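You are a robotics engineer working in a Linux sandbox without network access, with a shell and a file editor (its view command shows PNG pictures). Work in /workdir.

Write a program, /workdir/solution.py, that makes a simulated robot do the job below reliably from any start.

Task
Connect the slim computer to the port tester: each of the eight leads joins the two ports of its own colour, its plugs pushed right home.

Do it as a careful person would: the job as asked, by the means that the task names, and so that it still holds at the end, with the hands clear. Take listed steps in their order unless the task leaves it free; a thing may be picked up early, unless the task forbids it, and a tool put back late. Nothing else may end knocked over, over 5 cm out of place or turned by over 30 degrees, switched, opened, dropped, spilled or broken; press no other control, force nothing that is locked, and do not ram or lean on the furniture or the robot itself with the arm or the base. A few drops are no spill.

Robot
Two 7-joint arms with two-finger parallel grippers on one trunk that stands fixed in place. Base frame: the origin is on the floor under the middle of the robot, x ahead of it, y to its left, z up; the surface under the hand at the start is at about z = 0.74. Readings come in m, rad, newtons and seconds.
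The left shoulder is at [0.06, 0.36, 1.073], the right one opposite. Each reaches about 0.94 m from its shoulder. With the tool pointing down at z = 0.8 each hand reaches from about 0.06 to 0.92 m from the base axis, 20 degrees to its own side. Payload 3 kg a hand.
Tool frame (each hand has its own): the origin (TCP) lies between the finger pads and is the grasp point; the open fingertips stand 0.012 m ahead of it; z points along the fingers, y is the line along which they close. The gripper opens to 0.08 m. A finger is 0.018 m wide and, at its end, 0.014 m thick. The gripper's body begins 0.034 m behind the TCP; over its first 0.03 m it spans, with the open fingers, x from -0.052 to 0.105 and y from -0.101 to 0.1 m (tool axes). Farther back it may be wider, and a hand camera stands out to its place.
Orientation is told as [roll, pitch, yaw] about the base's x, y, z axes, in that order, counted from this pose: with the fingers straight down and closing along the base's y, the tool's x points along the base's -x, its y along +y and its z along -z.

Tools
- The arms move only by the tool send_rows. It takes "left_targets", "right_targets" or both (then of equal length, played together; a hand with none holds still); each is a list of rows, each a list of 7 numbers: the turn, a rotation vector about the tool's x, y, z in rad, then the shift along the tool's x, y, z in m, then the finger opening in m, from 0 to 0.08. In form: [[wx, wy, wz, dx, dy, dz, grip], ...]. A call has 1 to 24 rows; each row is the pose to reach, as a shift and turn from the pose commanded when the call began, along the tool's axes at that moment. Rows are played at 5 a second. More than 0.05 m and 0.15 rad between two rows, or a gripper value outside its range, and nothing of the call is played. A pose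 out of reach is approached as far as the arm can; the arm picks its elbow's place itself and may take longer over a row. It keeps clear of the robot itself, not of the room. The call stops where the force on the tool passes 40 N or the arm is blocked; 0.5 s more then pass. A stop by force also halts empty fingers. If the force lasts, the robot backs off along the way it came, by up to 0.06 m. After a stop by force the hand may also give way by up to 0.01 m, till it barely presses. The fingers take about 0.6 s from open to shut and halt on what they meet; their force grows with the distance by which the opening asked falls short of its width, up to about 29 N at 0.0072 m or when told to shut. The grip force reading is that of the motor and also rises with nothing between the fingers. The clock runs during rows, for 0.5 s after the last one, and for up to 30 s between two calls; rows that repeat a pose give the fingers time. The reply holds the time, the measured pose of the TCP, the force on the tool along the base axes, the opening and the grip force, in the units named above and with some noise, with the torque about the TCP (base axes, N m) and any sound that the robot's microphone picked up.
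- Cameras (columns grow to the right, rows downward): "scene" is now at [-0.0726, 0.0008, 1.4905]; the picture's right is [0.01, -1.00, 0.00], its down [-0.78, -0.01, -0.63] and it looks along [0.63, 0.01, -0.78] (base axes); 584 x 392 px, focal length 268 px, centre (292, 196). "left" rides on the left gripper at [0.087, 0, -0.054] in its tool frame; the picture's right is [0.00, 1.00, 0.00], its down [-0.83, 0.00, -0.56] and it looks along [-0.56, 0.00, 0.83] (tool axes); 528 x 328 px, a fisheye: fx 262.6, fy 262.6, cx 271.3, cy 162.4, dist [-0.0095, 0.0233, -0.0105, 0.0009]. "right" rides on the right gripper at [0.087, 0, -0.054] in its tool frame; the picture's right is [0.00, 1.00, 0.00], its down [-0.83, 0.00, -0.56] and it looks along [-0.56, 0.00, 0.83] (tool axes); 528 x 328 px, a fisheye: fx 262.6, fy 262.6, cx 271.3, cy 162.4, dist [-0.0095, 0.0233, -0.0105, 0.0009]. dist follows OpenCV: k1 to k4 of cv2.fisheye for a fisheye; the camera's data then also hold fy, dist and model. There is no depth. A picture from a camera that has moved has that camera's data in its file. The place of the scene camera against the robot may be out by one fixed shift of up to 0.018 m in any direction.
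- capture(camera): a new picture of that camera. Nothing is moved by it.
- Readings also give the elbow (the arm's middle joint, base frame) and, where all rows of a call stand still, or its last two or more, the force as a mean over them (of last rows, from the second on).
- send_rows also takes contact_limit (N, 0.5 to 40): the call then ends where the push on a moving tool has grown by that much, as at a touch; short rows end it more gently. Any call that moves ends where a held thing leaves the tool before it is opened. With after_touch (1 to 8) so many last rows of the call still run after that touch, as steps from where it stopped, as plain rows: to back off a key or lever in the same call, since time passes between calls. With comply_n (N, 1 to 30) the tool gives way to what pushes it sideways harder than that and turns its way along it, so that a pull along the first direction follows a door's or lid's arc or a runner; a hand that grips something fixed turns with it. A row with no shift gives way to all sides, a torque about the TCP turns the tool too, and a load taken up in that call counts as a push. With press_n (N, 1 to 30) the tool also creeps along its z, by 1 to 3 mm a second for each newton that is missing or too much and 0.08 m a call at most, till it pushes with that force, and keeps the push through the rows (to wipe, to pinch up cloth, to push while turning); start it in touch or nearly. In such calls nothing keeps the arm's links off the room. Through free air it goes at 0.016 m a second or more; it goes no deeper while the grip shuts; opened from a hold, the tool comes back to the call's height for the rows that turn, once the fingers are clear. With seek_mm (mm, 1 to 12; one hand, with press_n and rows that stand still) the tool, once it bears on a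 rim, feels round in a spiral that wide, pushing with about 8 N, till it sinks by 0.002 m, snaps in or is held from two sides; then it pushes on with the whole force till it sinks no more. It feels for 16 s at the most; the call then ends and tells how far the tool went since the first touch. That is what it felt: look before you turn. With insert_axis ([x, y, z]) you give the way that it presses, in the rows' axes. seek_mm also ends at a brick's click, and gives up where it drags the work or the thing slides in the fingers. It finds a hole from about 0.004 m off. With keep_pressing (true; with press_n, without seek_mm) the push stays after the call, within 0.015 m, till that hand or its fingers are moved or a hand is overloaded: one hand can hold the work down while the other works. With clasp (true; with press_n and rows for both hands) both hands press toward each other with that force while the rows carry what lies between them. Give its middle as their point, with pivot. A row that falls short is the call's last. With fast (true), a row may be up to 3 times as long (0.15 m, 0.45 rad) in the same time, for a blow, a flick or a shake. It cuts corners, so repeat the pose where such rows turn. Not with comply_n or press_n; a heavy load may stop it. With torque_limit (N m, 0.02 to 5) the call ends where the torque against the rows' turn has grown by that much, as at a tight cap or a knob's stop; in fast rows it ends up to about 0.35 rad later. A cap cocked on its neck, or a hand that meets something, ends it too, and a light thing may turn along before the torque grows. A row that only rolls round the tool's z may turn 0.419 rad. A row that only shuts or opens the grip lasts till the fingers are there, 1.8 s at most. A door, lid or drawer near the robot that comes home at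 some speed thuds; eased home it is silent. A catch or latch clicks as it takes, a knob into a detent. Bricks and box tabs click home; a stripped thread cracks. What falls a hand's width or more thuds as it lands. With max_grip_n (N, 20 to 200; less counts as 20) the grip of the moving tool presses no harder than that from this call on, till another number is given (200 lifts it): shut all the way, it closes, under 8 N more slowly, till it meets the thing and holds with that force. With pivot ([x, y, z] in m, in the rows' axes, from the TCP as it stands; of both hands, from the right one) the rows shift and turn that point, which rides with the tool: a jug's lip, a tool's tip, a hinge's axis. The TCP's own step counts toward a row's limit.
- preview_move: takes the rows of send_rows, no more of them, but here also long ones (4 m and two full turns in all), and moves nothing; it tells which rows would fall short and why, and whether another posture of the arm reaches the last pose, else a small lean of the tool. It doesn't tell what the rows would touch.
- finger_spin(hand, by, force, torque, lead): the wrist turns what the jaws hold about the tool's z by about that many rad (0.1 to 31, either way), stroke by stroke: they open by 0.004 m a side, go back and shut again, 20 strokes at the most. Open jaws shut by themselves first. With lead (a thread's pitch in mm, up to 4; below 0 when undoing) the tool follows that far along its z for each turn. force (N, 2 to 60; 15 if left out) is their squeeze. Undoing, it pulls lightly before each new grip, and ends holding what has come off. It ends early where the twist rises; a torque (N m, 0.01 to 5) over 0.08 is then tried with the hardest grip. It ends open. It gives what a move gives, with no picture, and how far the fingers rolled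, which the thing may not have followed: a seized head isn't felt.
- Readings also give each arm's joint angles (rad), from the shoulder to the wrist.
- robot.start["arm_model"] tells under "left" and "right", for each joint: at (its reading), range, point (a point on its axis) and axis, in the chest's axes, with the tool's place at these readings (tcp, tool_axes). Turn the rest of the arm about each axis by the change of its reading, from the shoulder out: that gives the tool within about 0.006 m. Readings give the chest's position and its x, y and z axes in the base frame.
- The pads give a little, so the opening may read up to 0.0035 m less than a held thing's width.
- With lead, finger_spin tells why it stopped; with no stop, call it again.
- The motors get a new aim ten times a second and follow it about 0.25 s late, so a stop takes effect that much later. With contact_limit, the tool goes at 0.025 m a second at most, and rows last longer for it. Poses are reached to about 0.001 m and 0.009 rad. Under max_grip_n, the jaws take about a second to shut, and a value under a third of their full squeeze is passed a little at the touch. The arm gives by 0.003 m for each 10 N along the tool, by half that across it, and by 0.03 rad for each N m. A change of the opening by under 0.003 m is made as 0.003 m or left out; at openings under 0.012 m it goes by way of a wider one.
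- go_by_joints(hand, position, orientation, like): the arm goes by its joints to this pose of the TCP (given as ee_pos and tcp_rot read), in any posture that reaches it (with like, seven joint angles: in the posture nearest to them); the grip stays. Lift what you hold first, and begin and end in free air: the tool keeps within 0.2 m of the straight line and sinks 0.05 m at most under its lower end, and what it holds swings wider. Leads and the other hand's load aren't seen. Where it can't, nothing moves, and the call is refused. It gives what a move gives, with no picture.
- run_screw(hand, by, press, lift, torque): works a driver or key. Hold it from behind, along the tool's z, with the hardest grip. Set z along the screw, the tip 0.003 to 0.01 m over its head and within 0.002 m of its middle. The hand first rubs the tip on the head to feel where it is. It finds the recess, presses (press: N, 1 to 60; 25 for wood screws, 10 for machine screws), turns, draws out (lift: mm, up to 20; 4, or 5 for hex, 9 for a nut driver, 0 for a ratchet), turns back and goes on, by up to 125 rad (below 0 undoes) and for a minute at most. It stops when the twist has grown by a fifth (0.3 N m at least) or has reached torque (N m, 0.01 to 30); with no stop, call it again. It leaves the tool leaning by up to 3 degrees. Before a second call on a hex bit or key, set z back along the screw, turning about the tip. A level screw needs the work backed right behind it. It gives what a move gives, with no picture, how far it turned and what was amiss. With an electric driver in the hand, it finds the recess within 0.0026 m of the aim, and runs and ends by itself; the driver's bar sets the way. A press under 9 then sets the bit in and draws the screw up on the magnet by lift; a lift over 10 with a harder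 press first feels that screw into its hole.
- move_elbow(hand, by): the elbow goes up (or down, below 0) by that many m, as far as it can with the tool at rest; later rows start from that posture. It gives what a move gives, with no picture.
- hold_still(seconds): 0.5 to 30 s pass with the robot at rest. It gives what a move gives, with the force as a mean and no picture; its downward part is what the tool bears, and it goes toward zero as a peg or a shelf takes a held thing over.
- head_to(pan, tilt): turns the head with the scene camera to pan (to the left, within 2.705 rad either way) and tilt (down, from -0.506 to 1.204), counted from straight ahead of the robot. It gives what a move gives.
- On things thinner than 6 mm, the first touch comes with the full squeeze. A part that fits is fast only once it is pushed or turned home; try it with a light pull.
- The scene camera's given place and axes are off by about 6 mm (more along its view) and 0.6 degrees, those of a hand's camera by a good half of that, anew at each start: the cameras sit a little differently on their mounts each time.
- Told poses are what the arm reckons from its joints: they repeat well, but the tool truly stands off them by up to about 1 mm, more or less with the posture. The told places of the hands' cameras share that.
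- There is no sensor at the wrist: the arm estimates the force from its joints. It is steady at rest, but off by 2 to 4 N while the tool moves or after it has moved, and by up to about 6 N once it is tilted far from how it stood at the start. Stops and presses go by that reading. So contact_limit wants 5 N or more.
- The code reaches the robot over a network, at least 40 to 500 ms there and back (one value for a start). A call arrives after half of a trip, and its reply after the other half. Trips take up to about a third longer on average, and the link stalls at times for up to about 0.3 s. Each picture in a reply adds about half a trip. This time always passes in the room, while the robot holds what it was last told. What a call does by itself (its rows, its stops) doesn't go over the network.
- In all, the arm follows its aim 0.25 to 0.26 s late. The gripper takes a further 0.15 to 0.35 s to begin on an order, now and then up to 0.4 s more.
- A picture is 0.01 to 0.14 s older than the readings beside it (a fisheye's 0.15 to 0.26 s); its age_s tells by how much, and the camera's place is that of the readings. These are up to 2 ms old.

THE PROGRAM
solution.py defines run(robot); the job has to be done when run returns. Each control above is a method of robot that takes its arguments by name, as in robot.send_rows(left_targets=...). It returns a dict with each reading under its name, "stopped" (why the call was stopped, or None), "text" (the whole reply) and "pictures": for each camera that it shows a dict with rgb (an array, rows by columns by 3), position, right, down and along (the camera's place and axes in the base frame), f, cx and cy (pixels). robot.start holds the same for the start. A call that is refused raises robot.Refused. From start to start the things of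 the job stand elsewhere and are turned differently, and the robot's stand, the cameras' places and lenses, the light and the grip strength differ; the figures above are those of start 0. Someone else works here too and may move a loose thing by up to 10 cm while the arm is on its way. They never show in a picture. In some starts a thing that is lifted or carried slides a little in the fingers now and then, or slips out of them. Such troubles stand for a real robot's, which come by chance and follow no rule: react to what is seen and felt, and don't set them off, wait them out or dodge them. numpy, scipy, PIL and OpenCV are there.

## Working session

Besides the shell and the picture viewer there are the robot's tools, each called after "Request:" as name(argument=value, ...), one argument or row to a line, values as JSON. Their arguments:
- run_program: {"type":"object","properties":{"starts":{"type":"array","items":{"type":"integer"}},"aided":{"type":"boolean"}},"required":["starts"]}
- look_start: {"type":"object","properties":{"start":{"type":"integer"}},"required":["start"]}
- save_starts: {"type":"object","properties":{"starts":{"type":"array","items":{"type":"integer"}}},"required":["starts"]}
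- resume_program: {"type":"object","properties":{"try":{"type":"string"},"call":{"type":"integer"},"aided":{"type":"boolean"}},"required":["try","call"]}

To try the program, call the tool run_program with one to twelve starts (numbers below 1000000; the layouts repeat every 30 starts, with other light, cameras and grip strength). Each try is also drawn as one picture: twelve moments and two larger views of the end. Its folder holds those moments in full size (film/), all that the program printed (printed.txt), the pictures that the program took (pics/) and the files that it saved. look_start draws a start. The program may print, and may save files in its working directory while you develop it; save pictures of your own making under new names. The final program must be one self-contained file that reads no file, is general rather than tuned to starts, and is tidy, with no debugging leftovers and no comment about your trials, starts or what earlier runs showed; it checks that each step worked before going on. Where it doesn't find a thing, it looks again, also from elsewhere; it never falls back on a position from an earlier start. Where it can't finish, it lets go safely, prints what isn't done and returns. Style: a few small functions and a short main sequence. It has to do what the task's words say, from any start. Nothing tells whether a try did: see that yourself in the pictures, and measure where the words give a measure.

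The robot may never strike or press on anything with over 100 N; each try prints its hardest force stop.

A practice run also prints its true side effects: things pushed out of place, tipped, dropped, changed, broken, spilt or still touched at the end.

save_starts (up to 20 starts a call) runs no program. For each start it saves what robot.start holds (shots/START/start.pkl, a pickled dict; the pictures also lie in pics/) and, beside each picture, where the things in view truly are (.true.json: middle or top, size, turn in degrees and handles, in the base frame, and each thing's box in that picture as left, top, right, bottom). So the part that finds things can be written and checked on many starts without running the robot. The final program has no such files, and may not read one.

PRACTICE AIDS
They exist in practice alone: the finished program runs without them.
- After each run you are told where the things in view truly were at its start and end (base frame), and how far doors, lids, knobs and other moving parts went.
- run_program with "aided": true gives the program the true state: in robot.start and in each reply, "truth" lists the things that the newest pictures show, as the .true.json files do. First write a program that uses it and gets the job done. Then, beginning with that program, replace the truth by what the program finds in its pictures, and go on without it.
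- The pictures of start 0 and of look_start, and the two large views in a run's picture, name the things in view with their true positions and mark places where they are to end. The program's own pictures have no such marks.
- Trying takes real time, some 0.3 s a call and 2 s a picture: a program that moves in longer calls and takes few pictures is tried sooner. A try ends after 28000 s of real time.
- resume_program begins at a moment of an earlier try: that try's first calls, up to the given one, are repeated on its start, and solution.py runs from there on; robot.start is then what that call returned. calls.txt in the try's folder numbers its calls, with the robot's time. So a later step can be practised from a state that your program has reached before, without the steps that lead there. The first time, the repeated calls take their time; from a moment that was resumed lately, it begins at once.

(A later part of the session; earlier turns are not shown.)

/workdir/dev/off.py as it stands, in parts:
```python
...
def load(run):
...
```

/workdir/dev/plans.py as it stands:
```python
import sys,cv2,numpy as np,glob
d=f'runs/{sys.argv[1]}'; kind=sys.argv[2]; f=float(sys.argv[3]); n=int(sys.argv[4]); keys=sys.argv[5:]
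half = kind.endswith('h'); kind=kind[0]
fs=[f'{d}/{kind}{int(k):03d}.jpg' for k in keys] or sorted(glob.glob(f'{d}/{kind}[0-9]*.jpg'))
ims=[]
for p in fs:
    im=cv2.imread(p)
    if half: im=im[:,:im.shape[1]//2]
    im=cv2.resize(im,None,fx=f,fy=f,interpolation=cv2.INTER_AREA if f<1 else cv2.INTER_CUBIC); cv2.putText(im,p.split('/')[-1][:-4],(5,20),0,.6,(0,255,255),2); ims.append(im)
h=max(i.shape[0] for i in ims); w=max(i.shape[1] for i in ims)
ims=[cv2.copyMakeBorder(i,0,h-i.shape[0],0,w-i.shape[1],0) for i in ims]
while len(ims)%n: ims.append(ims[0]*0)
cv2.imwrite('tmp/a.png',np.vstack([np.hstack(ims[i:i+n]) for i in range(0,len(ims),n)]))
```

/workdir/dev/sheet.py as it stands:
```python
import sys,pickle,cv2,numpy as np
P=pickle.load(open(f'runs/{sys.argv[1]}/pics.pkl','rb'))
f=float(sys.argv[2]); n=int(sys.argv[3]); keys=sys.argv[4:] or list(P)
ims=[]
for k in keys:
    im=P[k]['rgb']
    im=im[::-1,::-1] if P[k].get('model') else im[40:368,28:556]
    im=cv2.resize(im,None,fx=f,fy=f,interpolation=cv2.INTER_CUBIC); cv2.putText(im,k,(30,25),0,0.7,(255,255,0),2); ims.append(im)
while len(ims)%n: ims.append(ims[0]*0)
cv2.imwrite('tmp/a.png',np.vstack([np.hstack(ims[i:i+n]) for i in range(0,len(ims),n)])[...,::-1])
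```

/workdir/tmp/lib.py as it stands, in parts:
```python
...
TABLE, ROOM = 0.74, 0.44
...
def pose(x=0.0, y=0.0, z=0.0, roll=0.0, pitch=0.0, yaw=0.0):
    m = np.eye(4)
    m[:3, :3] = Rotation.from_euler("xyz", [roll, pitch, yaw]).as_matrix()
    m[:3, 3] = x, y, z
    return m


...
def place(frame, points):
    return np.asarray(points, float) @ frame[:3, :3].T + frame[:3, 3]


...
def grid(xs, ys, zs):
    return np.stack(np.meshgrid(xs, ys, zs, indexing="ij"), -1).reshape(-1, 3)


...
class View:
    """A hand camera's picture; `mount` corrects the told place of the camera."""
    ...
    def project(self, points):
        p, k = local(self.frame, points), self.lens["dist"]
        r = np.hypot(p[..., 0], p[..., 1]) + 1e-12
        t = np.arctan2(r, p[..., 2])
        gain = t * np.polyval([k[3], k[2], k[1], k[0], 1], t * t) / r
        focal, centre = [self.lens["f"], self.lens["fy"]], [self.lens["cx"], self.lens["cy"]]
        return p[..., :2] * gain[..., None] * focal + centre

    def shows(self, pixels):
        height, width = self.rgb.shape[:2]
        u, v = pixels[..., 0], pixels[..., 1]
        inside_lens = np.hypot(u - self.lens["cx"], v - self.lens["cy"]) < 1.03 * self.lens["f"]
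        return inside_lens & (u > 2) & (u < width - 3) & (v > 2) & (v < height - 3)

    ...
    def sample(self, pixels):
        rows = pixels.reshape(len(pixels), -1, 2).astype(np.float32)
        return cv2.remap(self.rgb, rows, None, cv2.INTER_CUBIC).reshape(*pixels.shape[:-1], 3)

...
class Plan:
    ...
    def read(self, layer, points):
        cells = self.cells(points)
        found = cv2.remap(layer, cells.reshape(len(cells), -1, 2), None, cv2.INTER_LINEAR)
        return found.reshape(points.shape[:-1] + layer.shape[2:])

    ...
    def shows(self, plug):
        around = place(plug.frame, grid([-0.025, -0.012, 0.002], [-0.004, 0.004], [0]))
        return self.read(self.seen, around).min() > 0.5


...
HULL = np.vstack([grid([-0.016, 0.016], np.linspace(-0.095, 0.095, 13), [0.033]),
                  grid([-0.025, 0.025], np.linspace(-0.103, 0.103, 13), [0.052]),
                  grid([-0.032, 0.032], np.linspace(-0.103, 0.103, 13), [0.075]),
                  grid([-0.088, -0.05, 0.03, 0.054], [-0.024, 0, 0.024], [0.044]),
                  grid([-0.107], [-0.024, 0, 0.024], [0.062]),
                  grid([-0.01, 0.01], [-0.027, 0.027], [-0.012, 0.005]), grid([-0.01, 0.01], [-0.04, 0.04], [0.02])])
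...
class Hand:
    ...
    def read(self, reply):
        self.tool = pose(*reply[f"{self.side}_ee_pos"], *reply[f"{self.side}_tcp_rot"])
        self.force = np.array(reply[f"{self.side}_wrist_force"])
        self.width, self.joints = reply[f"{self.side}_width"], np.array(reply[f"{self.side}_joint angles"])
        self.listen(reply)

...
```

View /workdir/tmp/a.png

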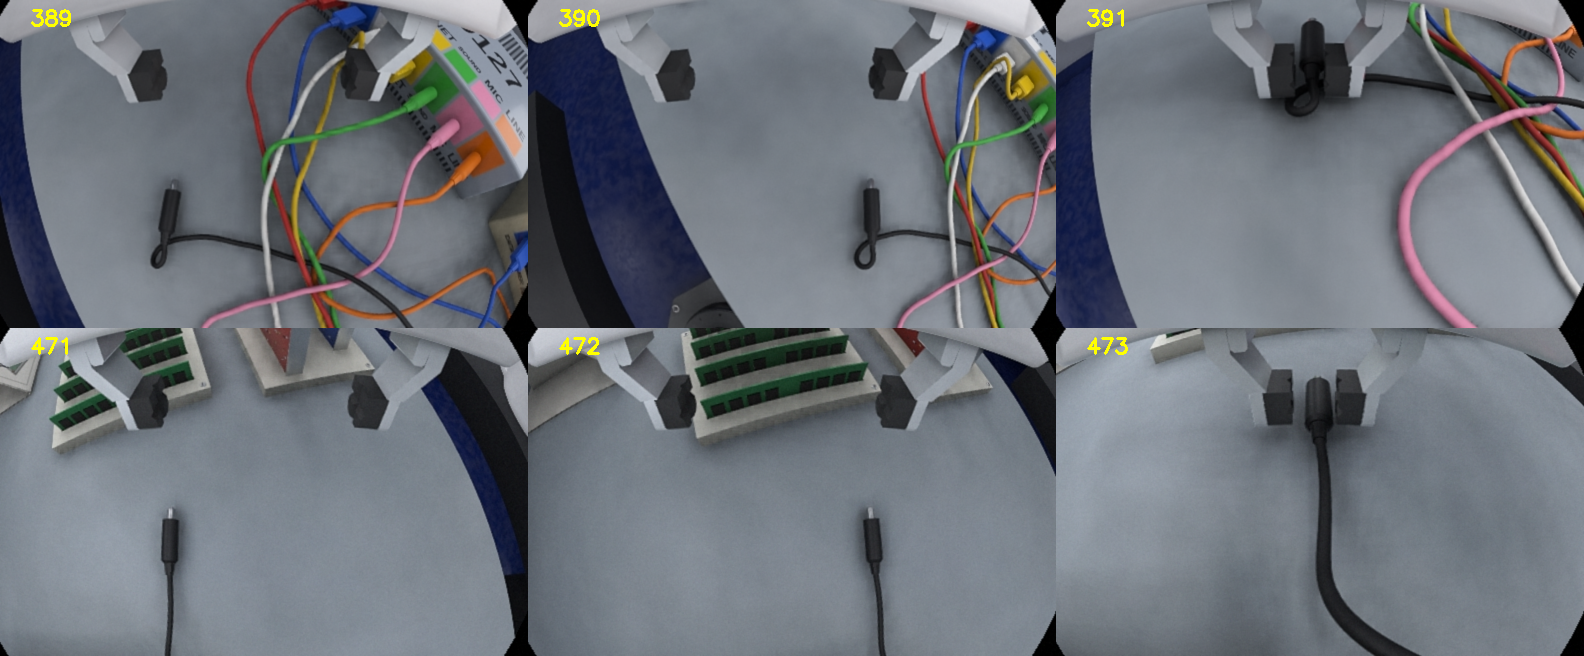

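```bash
cd /workdir && grep -E " p(46[1-2]|47[3-5]|48[5-7])\]" runs/039_start120/log.txt | cut -c1-220 | head -40; python3 dev/plans.py 039_start101 eh 1.6 4 196 206 254 266 2>&1 | tail -3
```

```text
[1810 t=3954 p461] fit black 0.87 [ 0.5494 -0.37    0.7458] [ 0.0001 -0.0034 -1.8609] 0.8 [-0.2 -0.3]
[1810 t=3954 p461] WAY ('insert', np.float64(6.4), np.float64(0.012), array([-0.025 ,  0.0075,  0.    ]))
[1814 t=3962 p461]    reply: stopped in row 6 (right hand): the force on the tool changed by as much as was asked; the commanded pose now lies on the row's line, as far along as the tool got
[1814 t=3962 p461] down [ 0.5  0.9  6.5 -2.   5.   1.9] [ 0.2 -3.7 -1.3] [ 0.094  0.494 -0.052  2.361  0.106  0.288  1.803]
[1843 t=4017 p473] fit black 0.86 [ 0.5494 -0.37    0.7459] [-0.0002  0.0053 -1.857 ] 0.9 [-0.1  0.1]
[1843 t=4017 p473] WAY ('insert', np.float64(7.2), np.float64(0.012), array([-0.025 ,  0.0075,  0.    ]))
[1846 t=4023 p473]    reply: stopped in row 6 (right hand): the force on the tool changed by as much as was asked; the commanded pose now lies on the row's line, as far along as the tool got
[1846 t=4023 p473] down [-0.4  1.4  6.3  5.  12.   2. ] [-0.8 -2.4  1.4] [ 0.077  0.496 -0.037  2.365  0.098  0.274  1.805]
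[1858 t=4052 p475] CHECKPOINT 1858 [([-0.000491, 0.001275, -0.006021, -0.00476, -0.000239, 0.009193], [0.614412, 0.183395, 0.781115, 0.000753, -0.000453, -0.060209], ['black', 'red', 'blue', 'white', 'yellow', 'green', '
[1875 t=4078 p485] fit black 0.87 [ 0.5494 -0.3699  0.7462] [ 0.0001  0.0058 -1.8604] 0.4 [0.2 0.3]
[1875 t=4078 p485] WAY ('insert', np.float64(8.0), np.float64(0.012), array([-0.025 ,  0.0075,  0.    ]))
[1879 t=4085 p485]    reply: stopped in row 6 (right hand): the force on the tool changed by as much as was asked; the commanded pose now lies on the row's line, as far along as the tool got
[1879 t=4085 p485] down [ 0.3  1.3  7.1  2.   3.  -0.6] [ 0.6 -1.8  0.2] [ 0.079  0.492 -0.04   2.363  0.079  0.284  1.829]
[1891 t=4115 p487] CHECKPOINT 1891 [([-0.000491, 0.001275, -0.006021, -0.00476, -0.000239, 0.009193], [0.614363, 0.18383, 0.781094, 0.000319, -0.000707, -0.060705], ['black', 'red', 'blue', 'white', 'yellow', 'green', 'p
```

View /workdir/tmp/a.png

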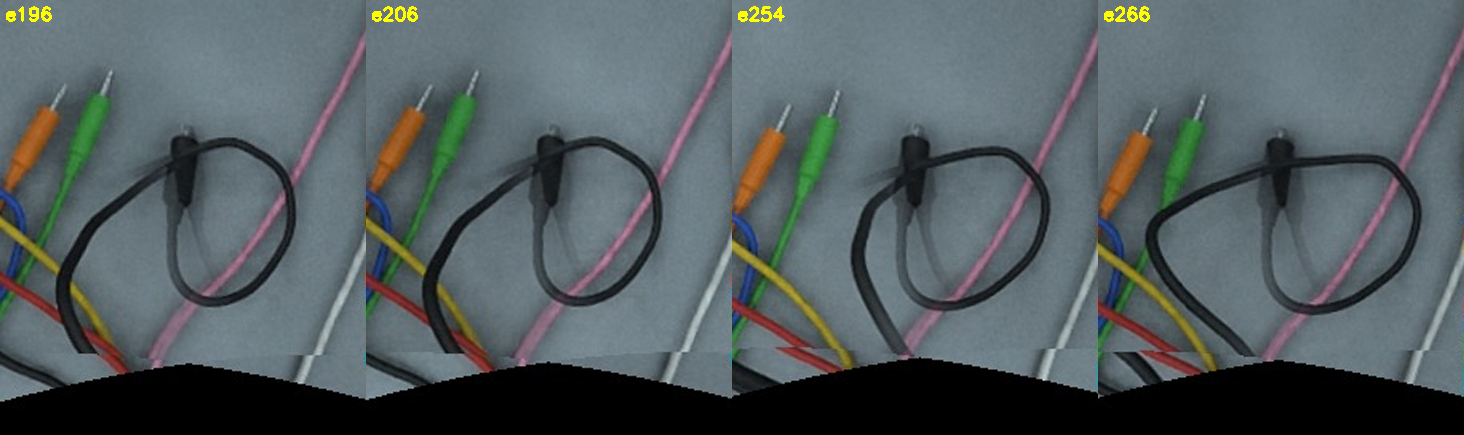

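```bash
cd /workdir && cat > dev/t_side.py <<'E'
import sys,pickle,numpy as np,cv2
exec(open('tmp/lib.py').read())
P=pickle.load(open(f'runs/{sys.argv[1]}/pics.pkl','rb'))
out=[]
xs,ys=np.arange(0.85,0.25,-0.001),np.arange(-0.15,-0.7,-0.001)
for k in sys.argv[2:]:
    v=View(P[k],np.zeros(6)); pts=grid(xs,ys,[TABLE]).reshape(len(xs),-1,3); px=v.project(pts)
    im=np.uint8(np.clip(v.sample(px),0,255)*v.shows(px)[...,None]).copy()
    fr=pose(0.5494,-0.37,0.7533,yaw=-1.86)@pose(-0.025)
    for x,y,z in place(fr,HULL): cv2.circle(im,(int((-0.15-y)*1000),int((0.85-x)*1000)),2,(255,0,0) if z<0.8 else (255,255,0),-1)
    out.append(im)
cv2.imwrite('tmp/a.png',np.hstack(out)[...,::-1])
E
python3 dev/t_side.py 039_start120 470 471 472
```

```text
(no output)
```

View /workdir/tmp/a.png

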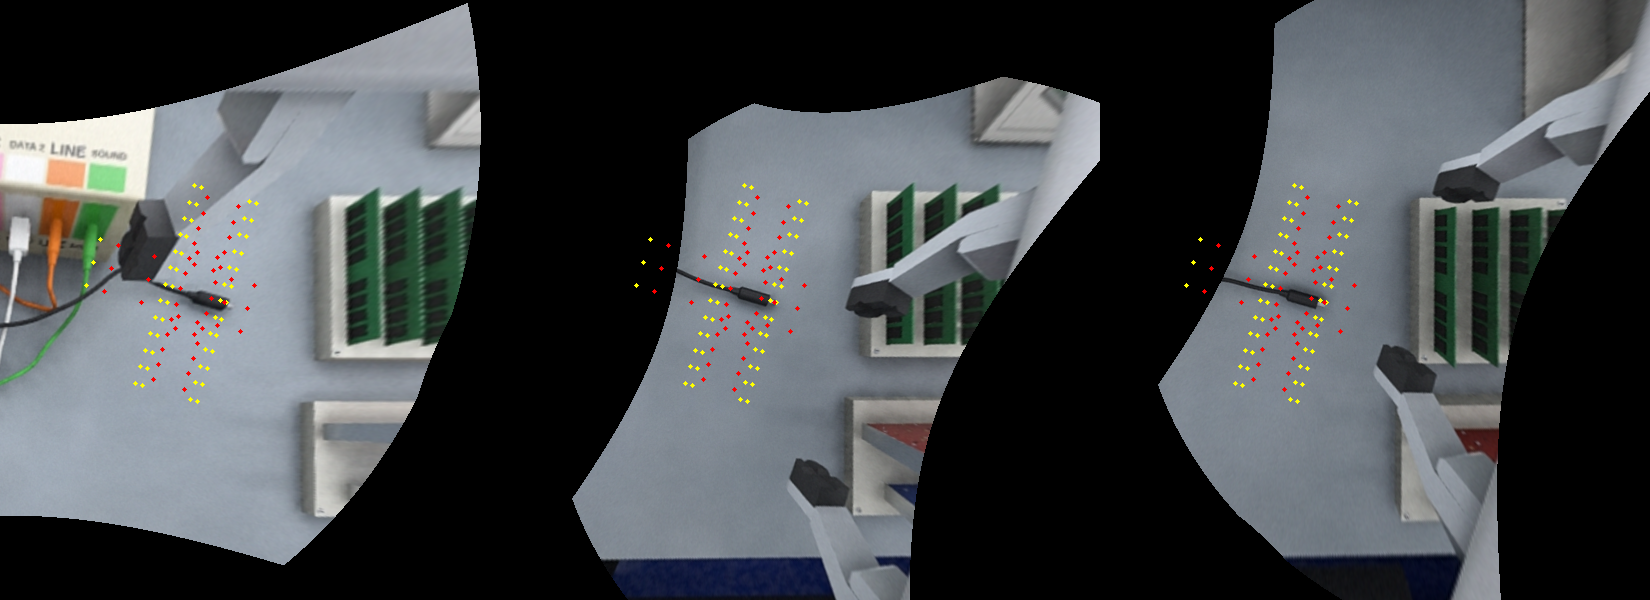

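```bash
cd /workdir && grep -E " p(17[0-9])\]" runs/039_start101/log.txt | grep -v -E "joints|  end" | cut -c1-170 | awk 'NR<=14 || /pushed|regrip|edge|reply/' | head -40; python3 dev/sheet.py 039_start101 0.75 4 169 170 171 172 173 174 175 176
```

```text
[625 t=1427 p170] fit black 0.83 [ 0.5485 -0.3085  0.7467] [-0.0005  0.0079 -2.5476] 0.8 [0.7 0.9]
[625 t=1427 p170] WAY ('insert', np.float64(0.8), np.float64(0.012), array([-0.025 ,  0.0075,  0.    ]))
[630 t=1440 p170] down [-0.5  0.4  0.4 -3.   0.  -4.4] [ 1.1  0.4 -1.4] [-0.913  0.925  0.942  2.194 -1.246  0.749 -2.812]
[631 t=1442 p170] took right black 0.0108 [ 0.0255 -0.008   0.003  -0.    ] [ 1.1  0.5 -1.4]
[637 t=1464 p171] box right 119 [1.1 0.1 0.7 0.3 1.8 3.2] 0.74
[637 t=1464 p171]    edge 2.5 -0.166 0.16
[639 t=1469 p171]    push -12.0 [-11.5   0.1   0.5] [-0.5 -0.9 -0.3] 0.0108 0
[640 t=1470 p171]    push -10.0 [-10.   0.   0.] [-0.5 -0.3 -0.7] 0.0108 0
[641 t=1472 p171]    push -8.0 [-7.8  0.1  0.2] [-1.  -0.4 -0.7] 0.0108 0
[642 t=1473 p171]    push -6.0 [-5.8  0.3  0.3] [-0.9 -0.6 -1.2] 0.0108 0
[643 t=1474 p171]    push -4.0 [-4.   0.4  0. ] [-1.1 -0.6 -1.2] 0.0108 0
[644 t=1475 p171]    push -2.0 [-2.9 -0.   0.3] [-4.7 -0.5 -0.1] 0.0108 0
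[645 t=1476 p171]    push -0.0 [-0.6  0.7  1.6] [-5.7 -0.1  1.2] 0.0108 0
[646 t=1477 p171]    push 2.0 [1.2 0.5 1.8] [-4.7 -0.2  0.6] 0.0108 0
[648 t=1480 p171] pushed right black (0, 0) 3.5 set()
[656 t=1508 p171] regrip 0.0 0.0108 [-1.1 -1.4 -1.4 -9.2 -1.3 -1.8] [ 2.9 -1.8  0.4] [ 0.15   0.658  0.691  1.977  1.213  0.265 -0.517] [-1.173  1.246  1.22   2.41  -1.  
[664 t=1531 p173]    edge 2.4 -0.052 0.2
[675 t=1547 p173] pushed right black (0, 0) 4.6 set()
[683 t=1578 p173] regrip 0.0 0.0108 [-0.4 -0.9 -0.9 -1.2 -1.9 -5.9] [ 3.2 -2.8 -0.9] [ 0.147  0.658  0.695  1.979  1.182  0.26  -0.49 ] [-1.169  1.258  1.218  2.405 -1.00
[691 t=1601 p175]    edge 0.3 0.072 0.15
[702 t=1617 p175] pushed right black (0, 0) 4.5 set()
[705 t=1633 p175]    reply: stopped in row 12 (right hand): the force on the tool changed by as much as was asked; the commanded pose now lies on the row's line, as far a
[708 t=1637 p176]    reply: stopped in row 6 (right hand): the force on the tool changed by as much as was asked; the commanded pose now lies on the row's line, as far al
```

View /workdir/tmp/a.png

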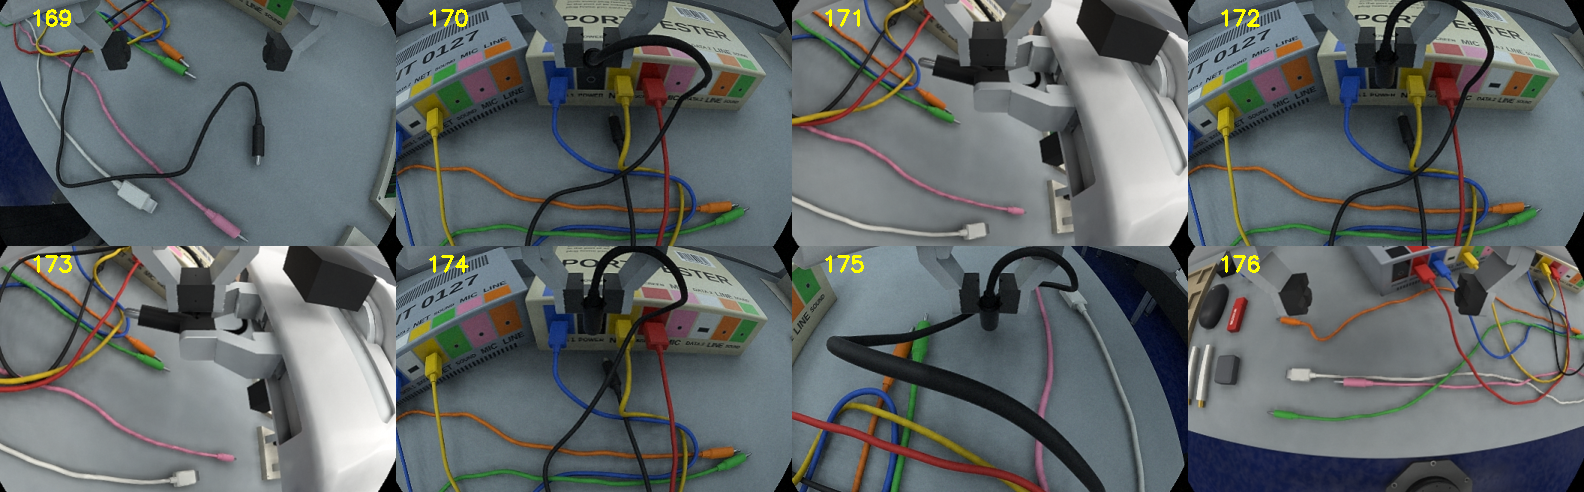

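```bash
cd /workdir && grep -E " p16[68]\]" runs/039_start101/log.txt | grep -E "end|JOB" | cut -c1-170 | tail -12; python3 - <<'E'
import cv2,numpy as np
a=cv2.imread('/workdir/runs/039_start101/e170.jpg'); b=cv2.imread('/workdir/runs/039_start101/s168.jpg')
a=cv2.resize(a,None,fx=1.7,fy=1.7); b=b[:,:b.shape[1]//2]; b=cv2.resize(b,None,fx=a.shape[0]/b.shape[0],fy=a.shape[0]/b.shape[0])
cv2.imwrite('/workdir/tmp/a.png',np.hstack([a,b]))
E
```

```text
[620 t=1417 p168]   end black right 1.5 [-0.14  -0.307 -2.453] insert 0.8
[620 t=1417 p168]   end white left 1.49 [-0.197  0.37   1.57 ] insert 0.21
[620 t=1417 p168]   end white right 1.23 [-0.237 -0.255 -1.363] insert 1.0
[620 t=1417 p168]   end green left 1.49 [-0.25   0.389  1.54 ] insert 0.0
[620 t=1417 p168]   end green right 1.5 [-0.117 -0.197 -1.513] insert 3.0
[620 t=1417 p168]   end pink left 1.5 [-0.206  0.294  1.51 ] insert 0.0
[620 t=1417 p168]   end pink right 1.5 [-0.208 -0.334 -1.573] insert 0.0
[620 t=1417 p168]   end orange left 1.45 [-0.109  0.399  1.17 ] tug 2.66
[620 t=1417 p168]   end orange right 1.37 [-0.107 -0.182 -1.713] insert 1.71
[621 t=1423 p168] JOB right black insert 0.8
```

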